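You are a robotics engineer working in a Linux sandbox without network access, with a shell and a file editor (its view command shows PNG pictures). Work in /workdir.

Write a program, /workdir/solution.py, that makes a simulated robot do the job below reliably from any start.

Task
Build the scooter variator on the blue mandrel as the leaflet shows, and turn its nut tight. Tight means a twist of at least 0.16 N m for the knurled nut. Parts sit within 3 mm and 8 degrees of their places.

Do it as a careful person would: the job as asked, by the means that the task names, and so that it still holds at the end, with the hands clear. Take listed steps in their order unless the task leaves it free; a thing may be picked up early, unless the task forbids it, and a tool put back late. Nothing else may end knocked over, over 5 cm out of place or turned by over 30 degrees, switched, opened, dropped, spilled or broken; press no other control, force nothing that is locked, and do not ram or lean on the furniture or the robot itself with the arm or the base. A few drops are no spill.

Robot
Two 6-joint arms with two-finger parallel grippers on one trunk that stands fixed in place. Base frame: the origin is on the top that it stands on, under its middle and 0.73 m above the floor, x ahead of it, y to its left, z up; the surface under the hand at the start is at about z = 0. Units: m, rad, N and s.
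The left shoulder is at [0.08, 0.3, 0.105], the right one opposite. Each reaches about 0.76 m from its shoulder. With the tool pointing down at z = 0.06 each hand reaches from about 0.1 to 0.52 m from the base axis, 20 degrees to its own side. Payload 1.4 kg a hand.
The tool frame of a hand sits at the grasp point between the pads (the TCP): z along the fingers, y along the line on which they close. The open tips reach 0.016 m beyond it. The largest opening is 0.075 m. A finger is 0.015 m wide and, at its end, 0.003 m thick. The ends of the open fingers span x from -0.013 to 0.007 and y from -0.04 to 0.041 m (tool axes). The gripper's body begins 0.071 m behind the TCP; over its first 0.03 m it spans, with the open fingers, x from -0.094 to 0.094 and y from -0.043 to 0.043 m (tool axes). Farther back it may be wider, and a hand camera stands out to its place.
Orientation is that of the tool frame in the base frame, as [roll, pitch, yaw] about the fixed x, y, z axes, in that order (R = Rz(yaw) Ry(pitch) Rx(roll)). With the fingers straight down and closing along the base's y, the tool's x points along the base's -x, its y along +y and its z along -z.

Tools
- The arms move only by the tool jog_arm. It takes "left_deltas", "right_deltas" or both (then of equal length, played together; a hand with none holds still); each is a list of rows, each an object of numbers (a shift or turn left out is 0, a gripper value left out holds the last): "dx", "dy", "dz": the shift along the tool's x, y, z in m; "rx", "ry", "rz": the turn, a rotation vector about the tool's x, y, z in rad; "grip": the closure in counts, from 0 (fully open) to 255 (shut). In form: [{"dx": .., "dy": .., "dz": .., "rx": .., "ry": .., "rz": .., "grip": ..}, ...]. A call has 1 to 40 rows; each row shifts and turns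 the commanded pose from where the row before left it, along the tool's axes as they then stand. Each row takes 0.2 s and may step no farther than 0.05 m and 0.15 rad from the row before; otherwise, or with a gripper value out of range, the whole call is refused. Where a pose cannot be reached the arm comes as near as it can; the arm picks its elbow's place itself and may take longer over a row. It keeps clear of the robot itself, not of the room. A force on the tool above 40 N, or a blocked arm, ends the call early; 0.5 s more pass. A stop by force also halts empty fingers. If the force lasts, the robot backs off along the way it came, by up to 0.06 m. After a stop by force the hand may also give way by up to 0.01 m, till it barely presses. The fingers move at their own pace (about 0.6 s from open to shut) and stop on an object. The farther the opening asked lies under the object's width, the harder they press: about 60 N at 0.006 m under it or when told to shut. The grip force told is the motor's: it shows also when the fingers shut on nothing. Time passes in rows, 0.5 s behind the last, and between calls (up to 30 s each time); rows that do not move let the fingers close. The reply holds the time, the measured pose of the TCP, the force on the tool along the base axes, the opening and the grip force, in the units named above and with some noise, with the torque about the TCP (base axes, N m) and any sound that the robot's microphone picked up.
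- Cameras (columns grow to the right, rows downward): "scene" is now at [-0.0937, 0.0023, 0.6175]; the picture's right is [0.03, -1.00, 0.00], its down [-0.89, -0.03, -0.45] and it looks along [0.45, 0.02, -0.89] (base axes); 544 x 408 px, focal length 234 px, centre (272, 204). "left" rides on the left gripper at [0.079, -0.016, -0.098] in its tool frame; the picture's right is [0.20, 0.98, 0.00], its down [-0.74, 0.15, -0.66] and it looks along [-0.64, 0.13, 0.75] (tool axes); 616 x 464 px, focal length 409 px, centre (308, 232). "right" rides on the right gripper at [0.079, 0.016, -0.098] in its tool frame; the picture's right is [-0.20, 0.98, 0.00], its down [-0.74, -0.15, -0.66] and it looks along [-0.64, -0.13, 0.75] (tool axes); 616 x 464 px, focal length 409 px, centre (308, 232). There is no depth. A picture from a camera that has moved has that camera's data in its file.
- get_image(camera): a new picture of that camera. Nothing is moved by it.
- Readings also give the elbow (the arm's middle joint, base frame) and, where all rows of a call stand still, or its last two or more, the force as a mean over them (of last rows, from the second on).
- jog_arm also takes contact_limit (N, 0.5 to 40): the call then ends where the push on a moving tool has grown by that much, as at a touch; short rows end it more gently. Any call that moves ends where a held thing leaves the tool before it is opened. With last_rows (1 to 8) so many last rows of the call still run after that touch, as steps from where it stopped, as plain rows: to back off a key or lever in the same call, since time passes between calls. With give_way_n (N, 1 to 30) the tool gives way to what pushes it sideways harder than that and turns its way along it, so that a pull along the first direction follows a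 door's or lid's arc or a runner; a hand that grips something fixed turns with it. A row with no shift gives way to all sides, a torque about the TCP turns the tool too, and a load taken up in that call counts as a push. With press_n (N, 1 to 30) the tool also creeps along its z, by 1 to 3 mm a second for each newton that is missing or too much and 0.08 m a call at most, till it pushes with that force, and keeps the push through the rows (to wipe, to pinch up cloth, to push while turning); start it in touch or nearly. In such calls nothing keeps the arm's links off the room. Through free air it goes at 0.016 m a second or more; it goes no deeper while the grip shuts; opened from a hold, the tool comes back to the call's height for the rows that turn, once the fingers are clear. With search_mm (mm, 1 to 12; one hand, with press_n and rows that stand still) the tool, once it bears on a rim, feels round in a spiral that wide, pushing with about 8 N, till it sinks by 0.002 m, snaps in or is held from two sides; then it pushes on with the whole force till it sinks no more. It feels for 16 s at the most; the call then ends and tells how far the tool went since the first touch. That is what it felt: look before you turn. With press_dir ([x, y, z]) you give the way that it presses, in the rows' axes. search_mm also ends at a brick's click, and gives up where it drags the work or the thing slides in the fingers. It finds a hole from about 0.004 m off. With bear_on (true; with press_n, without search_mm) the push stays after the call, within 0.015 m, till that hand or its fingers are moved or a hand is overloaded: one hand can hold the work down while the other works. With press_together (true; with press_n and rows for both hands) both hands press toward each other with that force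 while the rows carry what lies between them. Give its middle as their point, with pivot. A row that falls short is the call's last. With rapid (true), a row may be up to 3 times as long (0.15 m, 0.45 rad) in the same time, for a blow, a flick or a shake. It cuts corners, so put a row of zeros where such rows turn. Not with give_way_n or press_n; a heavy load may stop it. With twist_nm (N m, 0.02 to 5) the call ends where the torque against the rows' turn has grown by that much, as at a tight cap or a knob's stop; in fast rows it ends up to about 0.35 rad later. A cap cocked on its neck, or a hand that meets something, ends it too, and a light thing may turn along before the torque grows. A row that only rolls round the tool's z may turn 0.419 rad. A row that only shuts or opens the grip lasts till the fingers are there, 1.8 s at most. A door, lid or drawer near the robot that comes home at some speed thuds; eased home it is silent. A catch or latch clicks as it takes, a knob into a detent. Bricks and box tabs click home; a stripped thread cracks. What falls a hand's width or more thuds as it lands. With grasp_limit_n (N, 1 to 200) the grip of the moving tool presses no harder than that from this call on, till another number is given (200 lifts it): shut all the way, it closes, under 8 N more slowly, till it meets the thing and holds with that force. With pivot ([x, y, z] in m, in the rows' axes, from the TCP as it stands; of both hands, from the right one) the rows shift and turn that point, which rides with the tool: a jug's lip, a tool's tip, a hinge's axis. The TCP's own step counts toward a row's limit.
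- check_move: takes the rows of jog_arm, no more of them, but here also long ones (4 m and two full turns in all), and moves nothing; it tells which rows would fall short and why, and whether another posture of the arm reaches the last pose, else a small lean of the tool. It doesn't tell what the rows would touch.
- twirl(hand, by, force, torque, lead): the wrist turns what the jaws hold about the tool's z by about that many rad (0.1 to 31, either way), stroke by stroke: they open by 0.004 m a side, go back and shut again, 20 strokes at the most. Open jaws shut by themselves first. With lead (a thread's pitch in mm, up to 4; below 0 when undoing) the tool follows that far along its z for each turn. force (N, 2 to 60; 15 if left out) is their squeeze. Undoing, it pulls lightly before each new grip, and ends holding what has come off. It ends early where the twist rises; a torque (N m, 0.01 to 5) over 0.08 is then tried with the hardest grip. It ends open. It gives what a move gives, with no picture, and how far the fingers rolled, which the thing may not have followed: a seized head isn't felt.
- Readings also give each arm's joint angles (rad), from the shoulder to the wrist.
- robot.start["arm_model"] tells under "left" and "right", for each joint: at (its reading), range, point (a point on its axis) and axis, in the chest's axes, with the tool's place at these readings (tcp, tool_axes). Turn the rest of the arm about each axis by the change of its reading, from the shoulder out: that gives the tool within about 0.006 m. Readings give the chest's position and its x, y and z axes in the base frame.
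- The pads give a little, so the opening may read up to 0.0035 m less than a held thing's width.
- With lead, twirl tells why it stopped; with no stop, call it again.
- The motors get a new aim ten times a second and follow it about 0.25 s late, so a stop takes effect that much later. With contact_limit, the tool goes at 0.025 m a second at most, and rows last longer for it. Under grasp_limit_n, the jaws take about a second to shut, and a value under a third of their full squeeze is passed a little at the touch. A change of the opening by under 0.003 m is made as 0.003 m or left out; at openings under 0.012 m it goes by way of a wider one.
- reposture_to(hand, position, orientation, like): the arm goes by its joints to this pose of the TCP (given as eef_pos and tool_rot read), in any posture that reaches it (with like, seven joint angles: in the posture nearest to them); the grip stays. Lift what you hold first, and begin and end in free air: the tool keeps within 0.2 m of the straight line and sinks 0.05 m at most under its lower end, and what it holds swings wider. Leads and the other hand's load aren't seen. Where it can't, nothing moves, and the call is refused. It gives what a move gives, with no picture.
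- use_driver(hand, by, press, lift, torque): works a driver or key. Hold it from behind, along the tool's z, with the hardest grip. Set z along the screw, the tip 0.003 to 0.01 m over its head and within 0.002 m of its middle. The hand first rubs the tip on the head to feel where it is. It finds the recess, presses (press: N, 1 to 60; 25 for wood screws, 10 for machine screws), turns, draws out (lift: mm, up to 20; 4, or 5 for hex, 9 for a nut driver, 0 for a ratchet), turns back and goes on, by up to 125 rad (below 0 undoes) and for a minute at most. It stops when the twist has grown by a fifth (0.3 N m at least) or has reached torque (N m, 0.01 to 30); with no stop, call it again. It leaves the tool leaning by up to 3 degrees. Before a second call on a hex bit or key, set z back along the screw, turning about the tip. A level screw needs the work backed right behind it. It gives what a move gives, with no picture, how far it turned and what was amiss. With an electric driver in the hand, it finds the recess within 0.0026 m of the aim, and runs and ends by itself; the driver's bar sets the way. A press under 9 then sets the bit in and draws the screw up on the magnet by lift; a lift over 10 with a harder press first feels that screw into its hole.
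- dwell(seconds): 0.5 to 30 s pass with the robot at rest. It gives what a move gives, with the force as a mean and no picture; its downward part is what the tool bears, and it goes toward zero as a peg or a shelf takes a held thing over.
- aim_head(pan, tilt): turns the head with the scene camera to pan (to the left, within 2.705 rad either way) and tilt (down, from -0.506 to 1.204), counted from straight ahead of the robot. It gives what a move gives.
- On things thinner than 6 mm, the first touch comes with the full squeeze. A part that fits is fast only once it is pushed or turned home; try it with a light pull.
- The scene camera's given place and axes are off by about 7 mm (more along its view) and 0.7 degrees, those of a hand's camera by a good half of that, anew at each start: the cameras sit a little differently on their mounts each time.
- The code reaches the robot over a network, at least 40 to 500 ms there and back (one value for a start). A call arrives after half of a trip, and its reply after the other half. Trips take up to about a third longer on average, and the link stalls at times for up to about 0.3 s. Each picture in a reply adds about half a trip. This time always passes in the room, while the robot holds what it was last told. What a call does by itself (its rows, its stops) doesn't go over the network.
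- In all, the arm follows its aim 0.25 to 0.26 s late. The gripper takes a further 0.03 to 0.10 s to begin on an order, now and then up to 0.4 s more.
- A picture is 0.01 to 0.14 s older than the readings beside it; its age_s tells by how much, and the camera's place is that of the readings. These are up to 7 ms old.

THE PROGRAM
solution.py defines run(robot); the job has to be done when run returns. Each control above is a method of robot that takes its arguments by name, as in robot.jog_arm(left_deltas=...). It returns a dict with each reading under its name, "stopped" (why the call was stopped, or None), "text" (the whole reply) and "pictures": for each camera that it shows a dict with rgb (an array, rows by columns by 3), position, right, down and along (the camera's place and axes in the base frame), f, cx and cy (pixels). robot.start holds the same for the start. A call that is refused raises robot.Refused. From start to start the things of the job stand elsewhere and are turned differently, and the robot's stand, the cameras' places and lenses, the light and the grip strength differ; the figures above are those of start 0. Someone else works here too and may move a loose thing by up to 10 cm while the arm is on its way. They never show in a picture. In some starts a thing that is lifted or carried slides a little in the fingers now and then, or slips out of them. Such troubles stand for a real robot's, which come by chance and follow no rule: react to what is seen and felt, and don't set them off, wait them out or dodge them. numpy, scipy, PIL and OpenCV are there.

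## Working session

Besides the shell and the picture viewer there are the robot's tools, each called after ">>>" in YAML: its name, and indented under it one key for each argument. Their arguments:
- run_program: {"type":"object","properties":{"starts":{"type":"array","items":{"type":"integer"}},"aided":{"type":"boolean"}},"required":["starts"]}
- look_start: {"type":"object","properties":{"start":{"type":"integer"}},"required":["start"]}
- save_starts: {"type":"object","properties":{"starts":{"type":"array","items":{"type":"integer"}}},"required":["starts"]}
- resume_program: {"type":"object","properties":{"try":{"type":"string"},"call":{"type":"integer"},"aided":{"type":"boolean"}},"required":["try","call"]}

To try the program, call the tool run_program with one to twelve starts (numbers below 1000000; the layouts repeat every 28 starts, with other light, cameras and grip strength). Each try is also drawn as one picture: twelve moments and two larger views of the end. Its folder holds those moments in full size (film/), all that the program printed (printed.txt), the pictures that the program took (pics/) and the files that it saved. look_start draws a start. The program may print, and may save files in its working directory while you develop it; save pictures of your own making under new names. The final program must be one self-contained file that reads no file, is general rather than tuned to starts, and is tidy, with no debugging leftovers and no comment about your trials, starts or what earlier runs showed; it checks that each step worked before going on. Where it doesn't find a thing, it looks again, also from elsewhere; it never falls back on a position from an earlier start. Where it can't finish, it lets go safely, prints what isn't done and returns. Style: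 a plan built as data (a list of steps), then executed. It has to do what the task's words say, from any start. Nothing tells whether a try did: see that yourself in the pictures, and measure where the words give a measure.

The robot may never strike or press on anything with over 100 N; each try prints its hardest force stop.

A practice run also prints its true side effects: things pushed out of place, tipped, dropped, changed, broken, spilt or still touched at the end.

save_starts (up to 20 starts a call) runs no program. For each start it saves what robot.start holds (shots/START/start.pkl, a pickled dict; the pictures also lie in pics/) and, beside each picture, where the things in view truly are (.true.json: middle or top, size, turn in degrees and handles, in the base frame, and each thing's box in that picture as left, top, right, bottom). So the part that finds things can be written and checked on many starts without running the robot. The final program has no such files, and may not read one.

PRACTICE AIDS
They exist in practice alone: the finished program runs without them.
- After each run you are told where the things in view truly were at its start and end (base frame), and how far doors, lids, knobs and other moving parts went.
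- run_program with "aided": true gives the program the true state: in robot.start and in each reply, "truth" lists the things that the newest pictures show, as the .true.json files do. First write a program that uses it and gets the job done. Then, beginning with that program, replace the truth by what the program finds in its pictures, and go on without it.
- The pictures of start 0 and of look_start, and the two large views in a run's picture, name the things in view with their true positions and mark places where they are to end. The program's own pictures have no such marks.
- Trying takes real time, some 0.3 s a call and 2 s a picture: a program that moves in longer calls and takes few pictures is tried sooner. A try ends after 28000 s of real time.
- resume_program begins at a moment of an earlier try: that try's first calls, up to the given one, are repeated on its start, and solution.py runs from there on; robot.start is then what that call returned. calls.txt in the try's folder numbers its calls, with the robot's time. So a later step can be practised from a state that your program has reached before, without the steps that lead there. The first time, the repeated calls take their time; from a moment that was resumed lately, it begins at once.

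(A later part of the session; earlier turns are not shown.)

View /workdir/v/m.png

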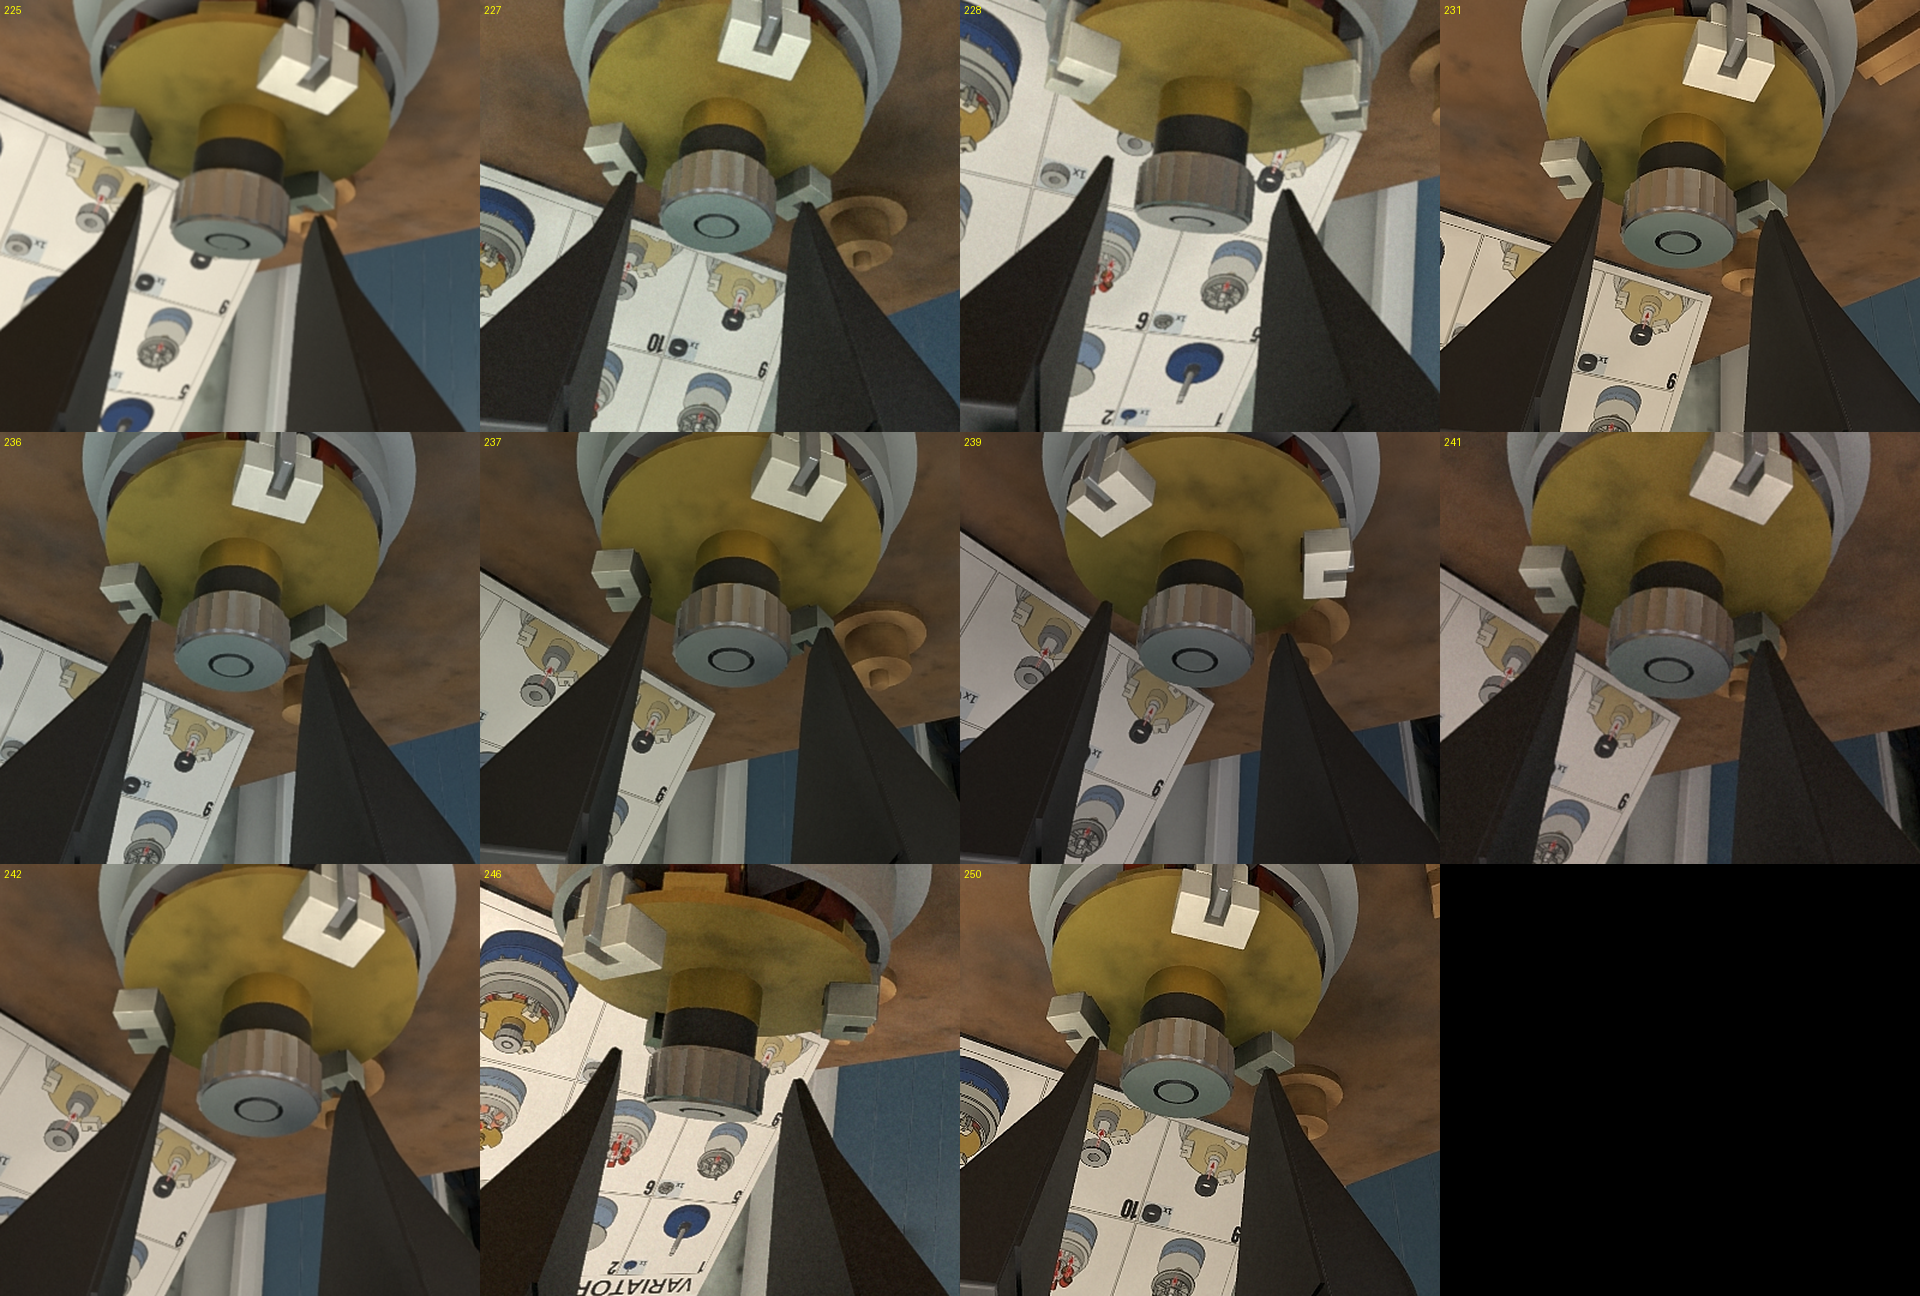

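```bash
cd /workdir && cat src/d_arm.py src/e_view.py
```

```text
# ---------------------------------------------------------------- the arms

JOINTS_LOW = np.array([-2.583, -1.536, 0.035, -1.536, 0.25, -2.059])
JOINTS_HIGH = np.array([3.019, 2.059, 3.054, 1.536, 2.89, 2.059])
UPPER_ARM, FOREARM, FOREARM_BEND, WRIST_LINK = 0.264, np.hypot(0.245, 0.06), np.arctan2(0.06, 0.245), 0.074
LINKS = np.array([UPPER_ARM, FOREARM, WRIST_LINK])
WRIST_TO_TCP = np.array([0.044, 0.0, 0.1663])
JOINT_PLAY = np.array([0.007, 0.017, 0.018, 0.021, 0.019, 0.014])
USUAL_LAG = np.array([[-8, 0, -21, -24, -16, -14], [7, 5, 14, 23, 16, 13]]) * 1e-3
LAG_BY_REACH = np.array([[0, -23, 0, 0, 0, 0], [0, 12.5, 0, 0, 0, 0]]) * 1e-3
STIFFNESS = np.array([80, 80, 80, 10, 10, 10])
SAG = np.array([[0, 5, 0, 0, 0, 0], [0, 2.8, 3.2, 0, 0, 0], [0, 1.4, 1.7, 4.5, 0, 0]]) * 1e-3
WIDEST = 0.075

TIPS = np.array([0.0, 0.0, 0.012])
FINGER_TIP = Hull(block((-6.7, 7.1), (0, 2), (15.5,)), block((-28, 7.3), (0, 6.3), (-13.5,)))
FINGER = Hull(block((-28, 7.3), (0, 6.3), (-13.5,)), block((-62, 7.4), (1, 22.5), (-52,)),
              block((-80, 7.4), (2, 25), (-71,)))
FINGER_ROOM = Hull(FINGER.corners / MM, block((-28, 7.3), (-4.5,), (-17,)), block((-80, 7.4), (-4.5,), (-71,)))
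HAND = [Hull(block((-94, 8), (-46, 46), (-100, -71)), block((-84, -60), (-46, 46), (-57,))),
        Hull(drum(35, (-200, -100), -44, 8)), Hull(block((-15, 102), (-32, 32), (-125, -92)))]
ROBOT_BODY = np.concatenate([
    column((0.007, 0, 0.004), (0.007, 0, 0.012), 0.056), column((0.007, 0, 0), (-0.16, 0, 0.6), 0.032),
    *(column((0.06, y, low), (0.06, y, high), radius) for y in (0.3, -0.3)
      for low, high, radius in ((0, 0.05, 0.037), (0.05, 0.14, 0.05))),
    *(column((0.06, y - 0.07, 0.003), (0.06, y + 0.07, 0.003), 0.038) for y in (0.3, -0.3))])


def link_angles(q):
    """How far the upper arm, the forearm and the wrist's link lean from plumb."""
    return np.cumsum(q[..., 1:4], -1) - [0, FOREARM_BEND, 0]


def sag(q):
    """How far the joints give under the arm's weight."""
    return np.sin(link_angles(q)) @ SAG


def lifted(q, by):
    """Joint readings with the shoulder raised by this angle."""
    return np.clip(q - by * np.array([0, 1, -0.25, 0, 0, 0]), JOINTS_LOW + 0.1, JOINTS_HIGH - 0.1)


def row(a, b):
    """The row of jog_arm that leads from one pose to another."""
    return dict(zip(('dx', 'dy', 'dz', 'rx', 'ry', 'rz'), (a.inv() @ b - Pose()).tolist()))


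class Arm:
    """One arm: its kinematics, corrected by the calibration, and moves that make up for the joints' friction."""

    def __init__(self, robot, name):
        self.robot, self.name = robot, name
        self.side = 1 if name == 'left' else -1
        self.base = np.array([0.06, 0.3 * self.side, 0.0])
        self.offsets, self.shift = np.zeros(6), np.zeros(3)
        self.lag = USUAL_LAG
        self.read(robot.start)
        self.command = self.first_joints = self.q
        self.given_mount = self.nominal(self.q).inv() @ camera_pose(robot.start['pictures'][name])
        self.mount = self.rough_mount = self.given_mount
        self.bench_tint = None
        self.held = self.in_hand = self.width = None
        self.way_out, self.mishaps = [], []
        rest = self.links(self.parking()) * [1, -1, 1]
        self.neighbour = np.concatenate([column(a, b, 0.075) for a, b in zip(rest, rest[1:])])

    def links(self, q):
        """The places of the shoulder, the elbow, the forearm's end and the wrist."""
        angles = link_angles(q)
        r, z = np.cumsum([0.02, *LINKS * np.sin(angles)]), np.cumsum([0.105, *LINKS * np.cos(angles)])
        return self.base + np.c_[r * np.cos(q[0]), -self.side * r * np.sin(q[0]), z]

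    def nominal(self, q):
        R = (rot_z(-self.side * q[0]) @ rot_y(q[1] + q[2] + q[3] - np.pi) @ rot_x(self.side * (q[4] - np.pi / 2))
             @ rot_z(self.side * q[5]) @ DOWN)
        return Pose(self.links(q)[-1] + R @ WRIST_TO_TCP, R)

    def nominal_joints(self, pose):
        """The joint angles for a pose or an array of poses; NaN where the arm is too short."""
        wrist = pose.p - pose.R @ WRIST_TO_TCP - self.base
        heading = bearing(wrist)
        c, s, axes = np.cos(heading)[..., None], np.sin(heading)[..., None], pose.R @ DOWN
        ahead, aside = c * axes[..., 0, :] + s * axes[..., 1, :], c * axes[..., 1, :] - s * axes[..., 0, :]
        pitch = np.arctan2(ahead[..., 2], axes[..., 2, 2]) + np.pi
        r = norm(wrist[..., :2]) - 0.02 - WRIST_LINK * np.sin(pitch)
        z = wrist[..., 2] - 0.105 - WRIST_LINK * np.cos(pitch)
        cosine = (r * r + z * z - UPPER_ARM ** 2 - FOREARM ** 2) / (2 * UPPER_ARM * FOREARM)
        bend = np.arccos(np.where(abs(cosine) < 0.97, cosine, np.nan))
        shoulder = np.arctan2(r, z) - np.arctan2(FOREARM * np.sin(bend), UPPER_ARM + FOREARM * np.cos(bend))
        elbow = bend + FOREARM_BEND
        return np.stack([-self.side * heading, shoulder, elbow, pitch - shoulder - elbow,
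                         np.pi / 2 - self.side * np.arcsin(np.clip(aside[..., 2], -1, 1)),
                         self.side * np.arctan2(aside[..., 0], aside[..., 1])], -1)

    def pose(self, q=None):
        """Where the tool truly is at these readings."""
        q = self.q if q is None else q
        return self.nominal(q + self.offsets + sag(q)).shifted(self.shift)

    def joints(self, pose):
        q = self.nominal_joints(pose.shifted(-self.shift)) - self.offsets
        return q - sag(q)

    @staticmethod
    def leeway(q):
        """How far the joints are from where they cannot go.

        That is past their limits, with the camera against the forearm, or with the wrist over the shoulder.
        """
        limits = (np.minimum(q - JOINTS_LOW, JOINTS_HIGH - q) - JOINT_PLAY).min(-1)
        camera = np.max([1.62 - abs(q[..., 5]), 1.05 - q[..., 3], (q[..., 4] - np.pi / 2) * np.sign(q[..., 5]) + 0.12], 0)
        wrist_out = 0.02 + np.sin(link_angles(q)) @ LINKS
        return np.nan_to_num(np.min([limits, camera, 5 * (wrist_out - 0.05)], 0), nan=-1.0)

    def read(self, reply):
        """Takes over the readings; the tool's pose tells the joints more finely than their own angles do."""
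        self.gap, self.angles = reply[self.name + '_finger_gap'], list(reply[self.name + '_joint angles'])
        axes = Rotation.from_euler('xyz', reply[self.name + '_tool_rot']).as_matrix()
        fine, coarse = self.nominal_joints(Pose(reply[self.name + '_eef_pos'], axes)), np.delete(self.angles, 2)
        self.q = fine if abs(fine - coarse).max() < 0.03 else coarse

    def rows(self, commands):
        """Rows of jog_arm that lead through these joint commands, and the command at the end of each."""
        rows, ends, last = [], [], self.command
        for command in commands:
            for count in itertools.count(1):
                between = np.linspace(last, command, count + 1)
                steps = [row(self.nominal(a), self.nominal(b)) for a, b in zip(between, between[1:])]
                if (norm(np.reshape([list(step.values()) for step in steps], (-1, 2, 3))) < (0.048, 0.145)).all():
                    break
            rows += steps
            ends += list(between[1:])
            last = command
        return rows, ends

    def check(self, rows):
        return self.robot.check_move(**{self.name + '_deltas': rows[:40]})['text']

    def send(self, commands, **options):
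        """Plays the commands; a stop that was asked for by an option is told in the reply, any other is a trouble."""
        rows, ends = self.rows(commands)
        for first in range(0, len(rows), 40):
            reply = self.robot.jog_arm(**{self.name + '_deltas': rows[first:first + 40]}, **options)
            self.read(reply)
            self.command = ends[first:first + 40][-1]
            if reply['stopped'] or 'out of reach' in reply['text']:
                self.command = self.q
                if 'commanded pose is now' not in reply['text']:
                    self.anchor()
                if 'amount asked' in (reply['stopped'] or ''):
                    break
                raise Trouble(f"the {self.name} arm stopped: {reply['stopped'] or 'out of reach'}")
        if self.held and not self.is_holding():
            raise Trouble(f'the {self.held.kind.name} has slipped out')
        return reply

    def anchor(self):
        """Makes sure that the robot's commanded pose is the one that is reckoned with here."""
        pose = self.nominal(self.command)
        try:
            self.read(self.robot.reposture_to(hand=self.name, position=pose.p.tolist(), like=self.angles,
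                                              orientation=Rotation.from_matrix(pose.R).as_euler('xyz').tolist()))
        except self.robot.Refused as refusal:
            print(f'The {self.name} arm keeps its aim: {refusal}')

    def is_holding(self):
        return self.width - 5 * MM < self.gap < self.width + 4 * MM

    def burden(self, q):
        """How much farther the soft joints must be told to go to bear the held part."""
        if not self.held:
            return np.zeros(6)
        middle = self.in_hand(self.held.kind.shape.middle)
        rises = np.array([self.nominal(q + step)(middle)[2] for step in 1e-4 * np.eye(6)]) - self.nominal(q)(middle)[2]
        return self.held.kind.weight * rises / 1e-4 / STIFFNESS

    def lags(self, q):
        """By how much the commands have to lead the joints downward and upward; the shoulder's friction grows with reach."""
        return self.lag + LAG_BY_REACH * np.sin(link_angles(q)[:2]).sum() + self.burden(q)

    def commands(self, path):
        """Commands that lead each joint in the way that it has to go, or leave it stuck; and these ways."""
        commands, ways, last = [], np.zeros(6), self.q
        for q in path:
            moving = abs(q - last) > 0.0015
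            ways, last = np.where(moving, np.sign(q - last), ways), np.where(moving, q, last)
            down, up = self.lags(q)
            commands.append(np.clip(q + (up + down) / 2 + ways * (up - down) / 2, JOINTS_LOW + 0.004, JOINTS_HIGH - 0.004))
        return commands, ways

    def follow(self, path, learn=0.0, rest=2, **options):
        """Moves through these joint readings; a short move through free air may teach the lags."""
        commands, ways = self.commands(path)
        before = self.q, self.command, self.lag.copy()  #DEV
        reply = self.send(commands + commands[-1:] * rest, **options)
        joints(sys._getframe(1).f_code.co_name, self, before, path, commands, ways, learn, self.burden(path[-1]))  #DEV
        surprise = learn * np.clip(path[-1] - self.q, -0.01, 0.01)
        self.lag = np.clip(self.lag + np.where([ways < 0, ways > 0], surprise, 0), USUAL_LAG - 0.012, USUAL_LAG + 0.012)
        return reply

    def line(self, goal, step):
        """The joint readings along a straight way to the goal."""
        here = self.pose()
        twist = goal - here
        count = int(max(norm(twist[:3]) / step, norm(twist[3:]) / 0.08)) + 1
        return self.joints(Pose.stack([here.nudged(twist * k / count) for k in range(1, count + 1)]))

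    def go_straight(self, goal, step=10 * MM, **options):
        path = self.line(goal, step)
        if self.leeway(path).min() < -0.03:
            raise Trouble(f'the {self.name} arm cannot reach')
        return self.follow(list(path), **options)

    def retreat(self, goal, step=10 * MM, **options):
        """Goes up to a goal: straight as far as the joints allow, and from there by the shoulder alone."""
        path = self.line(goal, step)
        path = [self.q, *path[:np.argmax(np.r_[self.leeway(path), -1] < min(self.leeway(self.q), 0) - 0.01)]]
        short = goal.p - self.pose(path[-1]).p
        if short[2] > MM or len(path) == 1:
            path.append(path[-1] - [0, max(short[2], 0) / norm((goal.p - self.base)[:2]), 0, 0, 0, 0])
        self.follow(path[1:], **options)
        if abs(path[-1] - self.q).max() > 0.06:
            self.anchor()

    def settle(self, goal, within=(1.2 * MM, 1.2 * MM), point=TIPS, tries=6, side=UP, anew=False, learn=0.25, slack=0.0):
        """Lands the joints that are off, again and again, till a point of the tool reads as at the goal.

        The joints stick and slip, so each backs off and comes anew, as the tool comes from that side.
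        The shoulder is told to go farther where it stays short. The tolerances are those along the arm and
        across it; they may grow by some slack with each try.
        """
        q = self.joints(goal)
        if self.leeway(q) < -0.03:
            raise Trouble(f'the {self.name} arm cannot reach')
        descent = np.nan_to_num(q - self.joints(goal.shifted(6 * MM * unit(side))))
        ways = np.where(abs(descent) > 1e-3, np.sign(descent), 1)
        extra, last_miss = np.zeros(6), 0.0
        for attempt in range(tries):
            error = abs((goal(point) - self.pose()(point)) @ rot_z(-self.side * q[0])) - attempt * slack
            miss = q - self.q
            along = error[0] > within[0] or error[2] > 1.5 * MM or abs(miss[1:4].sum()) > 0.015
            across = (error[1] > within[1]) | (abs(miss) > 0.012)
            off = np.where([0, 1, 1, 1, 0, 0], along, across) | (anew and attempt == 0)
            if not off.any():
                break
            if attempt == 3:
                self.anchor()
            lasting = np.clip(miss[1], min(last_miss, 0), max(last_miss, 0))
            extra[1] = np.clip(extra[1] + 0.8 * lasting * (abs(lasting) > 0.007), -0.02, 0.02)
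            last_miss = miss[1] * (along and attempt > 0)
            back = np.where(off, q + extra - ways * np.maximum(abs(descent), 0.01), self.q)
            self.follow([back, back, np.where(off, q + extra, self.q)], learn)

    def grip(self, gap, **options):
        counts = int(np.clip(round(255 * (1 - gap / WIDEST)), 0, 255))
        self.read(self.robot.jog_arm(**{self.name + '_deltas': [{'grip': counts}]}, **options))

    def picture(self):
        return self.robot.get_image(camera=self.name)['pictures'][self.name]

    def look(self):
        return View(self.picture(), self)

    def clearance(self, q, gap, obstacles, load=None):
        """The room, up to 30 mm, between the obstacle points or the bench and the arm with its load (hull, in hand)."""
        tool, obstacles = self.pose(q), np.r_[obstacles, self.neighbour] if q[0] > 0.9 else obstacles
        near = (obstacles - tool.p) @ tool.R
        near = near[(near[:, 2] < (0.14 if load else 0.046)) & (abs(near[:, :2]) < 0.135).all(1)]
        beside = near[(abs(near[:, 1]) < gap / 2 + 0.055) & (near[:, 0] < 0.037) & (near[:, 2] < 0.046)]
        beside[:, 1] = abs(beside[:, 1]) - gap / 2
        behind = near[near[:, 2] < -0.04]
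        rooms = [30 * MM]
        for hull, points, allowance, reach in ([(FINGER_TIP, beside, 0, gap / 2), (FINGER_ROOM, beside, 0.7 * MM, gap / 2)]
                                               + [(hull, behind, 4 * MM, 0) for hull in HAND]):
            lowest = tool.p[2] + min((hull.corners * [1, side, 1] + [0, side * reach, 0]).dot(tool.R[2]).min()
                                     for side in (1, -1))
            rooms.append(min(hull.distance(points), lowest) - allowance)
        if load:
            hull, in_hand = load
            rooms += [hull.distance(in_hand.inv()(near)), (tool @ in_hand)(hull.corners)[:, 2].min()]
        links = self.links(q + self.offsets)[1:] + self.shift
        high = obstacles[obstacles[:, 2] > links[:, 2].min() - 0.07]
        return min(rooms + [min(distance_to_line(high, a, b), b[2]) - 0.04 for a, b in zip(links, links[1:])])

    def is_barred(self, tool):
        """Tells whether the robot keeps the hand from this pose or its surroundings, as too near to its own body."""
        q = self.joints(tool)
        body, links = tool.inv()(ROBOT_BODY), self.links(q)[1:]
        room = min([hull.distance(body) for hull in HAND + [FINGER]]
                   + [distance_to_line(ROBOT_BODY, a, b) - 0.04 for a, b in zip(links, links[1:])])
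        if room > 60 * MM and q[2] < 2.3:
            return False
        way = [*np.linspace(self.command, lifted(q, 0.5), 6), lifted(q, 0.25)]
        poses = [*map(self.nominal, way)] + [self.nominal(q).shifted([*xy, -3 * MM]) for xy in ring(8 * MM, 6)]
        short = re.search(r'short: row ([\d, ]+)', self.check([row(a, b) for a, b in zip(poses, poses[1:])]))
        return bool(short) and int(short[1].split(',')[-1]) >= len(way)

    def hold(self):
        return Grip(self.in_hand.inv(), self.width, 0)

    def load(self):
        return self.held and (self.held.kind.shape.hull, self.in_hand)

    def sweep(self, a, b, step):
        """Joint readings from a to b, no more than about a step apart at any point of the hand."""
        poses = [self.pose(q) for q in np.linspace(a, b, 5)]
        length = sum(max(norm((y - x)[:3]), 0.27 * norm((y - x)[3:])) for x, y in zip(poses, poses[1:]))
        return list(np.linspace(a, b, int(length / step) + 2)[1:])

    def detours(self, a, b):
        """Lists of joint readings to pass on the way from a to b, the plainest first."""
        yield []
        for by in (0.15, 0.3, 0.5, 0.8):
            yield from ([lifted((a + b) / 2, 1.5 * by)], [lifted(a, by)], [lifted(b, by)],
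                        [lifted(a, by), lifted(b, by)])
        chance = np.random.default_rng(0)
        for _ in range(150):
            yield [lifted(q + chance.normal(0, 0.25, 6), chance.uniform(0, 0.9)) for q in (a, b)]

    def room(self, q, obstacles):
        return self.clearance(q, self.gap, obstacles, self.load())

    def way_up(self, q, obstacles, enough):
        """Joint readings from these straight upward, as far as that gains room and till there is enough."""
        if self.leeway(q) < -0.03:
            raise Trouble(f'the {self.name} arm cannot reach')
        path, room = [q], self.room(q, obstacles)
        for height in np.arange(1, 9) * 10 * MM:
            higher = self.joints(self.pose(q).raised(height))
            if room > enough or self.leeway(higher) < 0 or (more := self.room(higher, obstacles)) < room - MM:
                break
            path, room = path + [higher], more
        return path

    def cross(self, goal, obstacles):
        """Goes to these joint readings on a way that keeps clear of the obstacles; tells whether there is one."""
        ends = [(self.pose(q), self.room(q, obstacles)) for q in (self.q, goal)]
        leeway = min(0.0, self.leeway(self.q), self.leeway(goal)) - 0.02

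        def is_clear(q):
            here = self.pose(q)
            need = min(18 * MM, *(has - 1.5 * MM + 0.12 * norm(here.p - end.p) for end, has in ends))
            return self.leeway(q) >= leeway and self.room(q, obstacles) >= need

        for vias in self.detours(self.q, goal):
            legs = list(zip([self.q] + vias, vias + [goal]))
            if all(is_clear(q) for a, b in legs for q in self.sweep(a, b, 15 * MM)):
                path = [q for a, b in legs for q in self.sweep(a, b, 34 * MM) + [b]]
                path[-2] = 0.8 * path[-1] + 0.2 * (path[-3] if len(path) > 2 else self.q)
                if 'every row' in self.check(self.rows(self.commands(path)[0])[0]):
                    self.follow(path)
                    self.anchor()
                    return True
        return False

    def travel(self, goal, obstacles, stay_above=False):
        """Goes to these joint readings; where there is little room, it leaves upward and arrives from above."""
        for enough in (10 * MM, 26 * MM):
            down = self.way_up(goal, obstacles, enough)[::-1]
            up = self.way_up(self.q, obstacles, enough)[1:] if self.leeway(self.q) > 0 else []
            if up:
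                self.follow(up)
            if self.cross(down[0], obstacles):
                break
            self.anchor()
        else:
            raise Trouble(f'the {self.name} arm finds no free way')
        if down[1:] and not stay_above:
            self.settle(self.pose(down[0]), (2 * MM, 2 * MM), tries=2)
            self.follow(down[1:])

    def posture(self, heading, radius, height, lean):
        """The joint readings for a tool that leans outward at this place."""
        return self.joints(Pose(self.base + rot_z(heading) @ [radius, 0, height], rot_z(heading) @ rot_y(-lean) @ DOWN))

    def rise(self):
        """Lifts the hand straight up from where it starts."""
        self.anchor()
        out = self.pose().p - self.base
        self.go_straight(self.pose(self.posture(bearing(out), norm(out[:2]), 0.24, 35 * DEG)), 20 * MM)

    def parking(self):
        """The joint readings at which an arm waits while the other one works."""
        return self.posture(self.side * 50 * DEG, 0.27, 0.3, 40 * DEG)

    def park(self, obstacles):
        if abs(self.parking() - self.q).max() > 0.1:
            self.travel(self.parking(), obstacles)

    def viewpoint(self, target, distance, heading, tilt, roll):
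        """The joint readings at which the camera sees the target past the fingers, along a ray tilted from plumb."""
        ray = unit(self.mount.R @ [0, -0.27, 1])
        across = unit(np.cross(ray, [1, 0, 0]))
        in_tool = np.c_[np.cross(across, ray), across, ray]
        ahead = bearing(target - self.base)
        in_room = rot_z(ahead + heading) @ rot_y(-tilt) @ rot_z(roll - heading) @ DOWN
        R = in_room @ in_tool.T
        return self.joints(Pose(target - distance * in_room[:, 2] - R @ self.mount.p, R))
# ---------------------------------------------------------------- pictures

FAINT_EDGE = 0.03 ** 2


def camera_pose(picture):
    axes = np.c_[picture['right'], picture['down'], picture['along']]
    return Pose(picture['position'], Rotation.from_matrix(axes).as_matrix())


def fade(x, none, full):
    return np.clip((x - none) / (full - none), 0, 1)


def tint(rgb):
    """Red over green, green over blue, and the brightness; all as logarithms."""
    return cv2.transform(cv2.log(np.float32(rgb) + 6), np.array([[1, -1, 0], [0, 1, -1], [1 / 3] * 3]))


COLOURS = dict(
    bench=lambda red, yellow, light: (fade(abs(red - 0.25 * yellow), 0.11, 0.06) * fade(abs(yellow - 0.08), 0.26, 0.17)
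                                      * fade(abs(light + 0.15), 0.95, 0.75)),
    grey=lambda red, yellow, light: fade(red, -0.08, -0.16) * fade(abs(yellow + 0.19), 0.26, 0.16),
    white=lambda red, yellow, light: fade(red, -0.05, -0.12) * fade(abs(yellow + 0.1), 0.25, 0.15) * fade(light, 0, 0.4),
    gold=lambda red, yellow, light: fade(yellow - 1.3 * red, 0.2, 0.33) * fade(red, 0.3, 0.2),
    wood=lambda red, yellow, light: fade(abs(red - 0.25 * yellow), 0.11, 0.06) * fade(light + 2 * yellow, 0.2, 0.45),
    orange=lambda red, yellow, light: fade(red, 0.18, 0.35),
    blue=lambda red, yellow, light: fade(yellow + red, -0.65, -0.9))


class View:
    """A picture with the true pose of its camera; a hand's picture also knows the arm's readings."""

    def __init__(self, picture, arm=None):
        self.rgb, self.f = np.asarray(picture['rgb'], np.uint8), picture['f']
        self.centre = np.array([picture['cx'], picture['cy']]) - 0.5
        self.size = np.array(self.rgb.shape[1::-1])
        self.camera, self.arm = camera_pose(picture), arm
        self.bench_tint = arm and arm.bench_tint
        if arm:
            self.q, self.gap = arm.q, arm.gap
            self.place(arm.pose(self.q))

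    def place(self, tool):
        self.tool, self.camera = tool, tool @ self.arm.mount

    def project(self, points):
        local = (points - self.camera.p) @ self.camera.R
        return self.f * local[..., :2] / np.maximum(local[..., 2:], 0.01) + self.centre

    def rays(self, pixels):
        """Unit rays through these pixels, in the camera's axes."""
        return unit(np.c_[(pixels - self.centre) / self.f, np.ones(len(pixels))])

    def fingers(self):
        """The hulls of the fingers with their poses; one finger is the mirror image of the other."""
        return [(hull, self.tool @ Pose([0, side * self.gap / 2, 0], np.diag([1, side, 1])))
                for side in (1, -1) for hull in (FINGER_TIP, FINGER)] if self.arm else []

    def shows(self, points, margin=0.7 * MM):
        """Tells which points lie in the picture and are not behind the fingers."""
        pixels = self.project(points)
        seen = (pixels > 3).all(1) & (pixels < self.size * [1, 0.82 if self.arm else 1] - 4).all(1)
        for hull, pose in self.fingers():
            seen &= ~hull.hides(pose.inv()(points), pose.inv()(self.camera.p), margin)
        return seen

    def clear_pixels(self):
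        """A mask of the pixels that show nothing of the hand."""
        mask = np.ones(self.rgb.shape[:2], np.uint8)
        for hull, pose in self.fingers():
            cv2.fillConvexPoly(mask, cv2.convexHull(self.project(pose(hull.corners)).astype(np.int32)), 0)
            mask[int(0.84 * self.size[1]):] = 0
        return cv2.erode(mask, np.ones((21, 21)))

    def colours(self, *names):
        """How much each pixel has these colours, which are judged against the bench's."""
        channels = [channel - bench for channel, bench in zip(cv2.split(tint(cv2.blur(self.rgb, (3, 3)))), self.bench_tint)]
        return [COLOURS[name](*channels) for name in names]

    def tint_at(self, points):
        column, row = self.project(points[self.shows(points)]).round().astype(int).T
        return tint(self.rgb)[row, column]

    def from_above(self, image, grid, height):
        """The image as it falls on a level grid at this height."""
        to_camera = self.camera.R.T @ np.c_[[0, grid.cell, 0], [grid.cell, 0, 0], [*grid.corner, height] - self.camera.p]
        to_pixels = np.array([[self.f, 0, self.centre[0]], [0, self.f, self.centre[1]], [0, 0, 1]]) @ to_camera
        warped = cv2.warpPerspective(image, to_pixels, grid.shape[::-1], flags=cv2.INTER_LINEAR | cv2.WARP_INVERSE_MAP)
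        rows, columns = np.ogrid[:grid.shape[0], :grid.shape[1]]
        return warped * (to_camera[2, 0] * columns + to_camera[2, 2] > -to_camera[2, 1] * rows)


class Grid:
    """Level cells over a stretch of the bench."""

    def __init__(self, corner, size, cell):
        self.corner, self.cell, self.shape = np.array(corner), cell, tuple(int(s / cell) for s in size)
        self.xy = self.corner + cell * np.dstack(np.indices(self.shape))


class Edges:
    """The strength and the direction of the edges in a piece of a picture."""

    def __init__(self, view, points, margin):
        pixels = view.project(points)
        self.corner = np.clip(pixels.min(0) - margin, 0, view.size - 8).astype(int)
        far = np.clip(pixels.max(0) + margin, self.corner + 8, view.size).astype(int)
        piece = cv2.GaussianBlur(np.float32(view.rgb[self.corner[1]:far[1], self.corner[0]:far[0]]), (0, 0), 0.6)
        light = 8 * (cv2.GaussianBlur(piece.mean(-1), (0, 0), 3) + 40)
        x, y = cv2.Sobel(piece, -1, 1, 0), cv2.Sobel(piece, -1, 0, 1)
        tensor = np.dstack([(x * x - y * y).sum(-1), 2 * (x * y).sum(-1), (x * x + y * y).sum(-1)])
        self.tensor = tensor / light[..., None] ** 2

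    def sample(self, image, pixels, normals):
        """The part of the image's edges that runs across the normals, and its last channel."""
        x, y = normals.T[..., None]
        values = cv2.remap(image, np.float32(pixels - self.corner), None, cv2.INTER_LINEAR)
        return values[..., 0] * (x * x - y * y) + values[..., 1] * 2 * x * y, values[..., 2]

    def softened(self, blur):
        return cv2.GaussianBlur(self.tensor / (self.tensor[..., 2:] + 2 * FAINT_EDGE), (0, 0), blur)

    def nearest(self, pixels, normals, reach):
        """How far along its normal each pixel is from a fitting edge, and how good that edge is."""
        steps = np.arange(-reach - 0.5, reach + 0.6, 0.5)
        across, total = self.sample(self.tensor, pixels[:, None] + steps[:, None] * normals[:, None], normals)
        strength = np.sqrt(np.maximum(across + total, 0))
        before, here, after = (strength[:, :-2], strength[:, 1:-1], strength[:, 2:])
        quality = (here > before) * (here >= after) * np.maximum(across / (total + FAINT_EDGE), 0)[:, 1:-1] ** 2
        quality = quality * np.exp(-(1.2 * steps[1:-1] / reach) ** 2)
        rows, best = np.arange(len(pixels)), quality.argmax(1)
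        around = np.clip(best[:, None] + np.arange(-1, 4), 0, len(steps) - 1)
        peak = strength[rows[:, None], around]
        peak = np.maximum(peak - 0.6 * peak[:, 2:3], 0) + 1e-9
        return (peak * steps[around]).sum(1) / peak.sum(1), quality[rows, best]
```

>>> save_starts:
  starts: [224,225,227,228,231,236,237,239,241,242,246,250]

```text
shots/224: start.pkl, pics/000_scene.true.json, pics/000_right.true.json, pics/000_left.true.json
shots/225: start.pkl, pics/000_scene.true.json, pics/000_right.true.json, pics/000_left.true.json
shots/227: start.pkl, pics/000_scene.true.json, pics/000_right.true.json, pics/000_left.true.json
shots/228: start.pkl, pics/000_scene.true.json, pics/000_right.true.json, pics/000_left.true.json
shots/231: start.pkl, pics/000_scene.true.json, pics/000_right.true.json, pics/000_left.true.json
shots/236: start.pkl, pics/000_scene.true.json, pics/000_right.true.json, pics/000_left.true.json
shots/237: start.pkl, pics/000_scene.true.json, pics/000_right.true.json, pics/000_left.true.json
shots/239: start.pkl, pics/000_scene.true.json, pics/000_right.true.json, pics/000_left.true.json
shots/241: start.pkl, pics/000_scene.true.json, pics/000_right.true.json, pics/000_left.true.json
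shots/242: start.pkl, pics/000_scene.true.json, pics/000_right.true.json, pics/000_left.true.json
shots/246: start.pkl, pics/000_scene.true.json, pics/000_right.true.json, pics/000_left.true.json
shots/250: start.pkl, pics/000_scene.true.json, pics/000_right.true.json, pics/000_left.true.json
```

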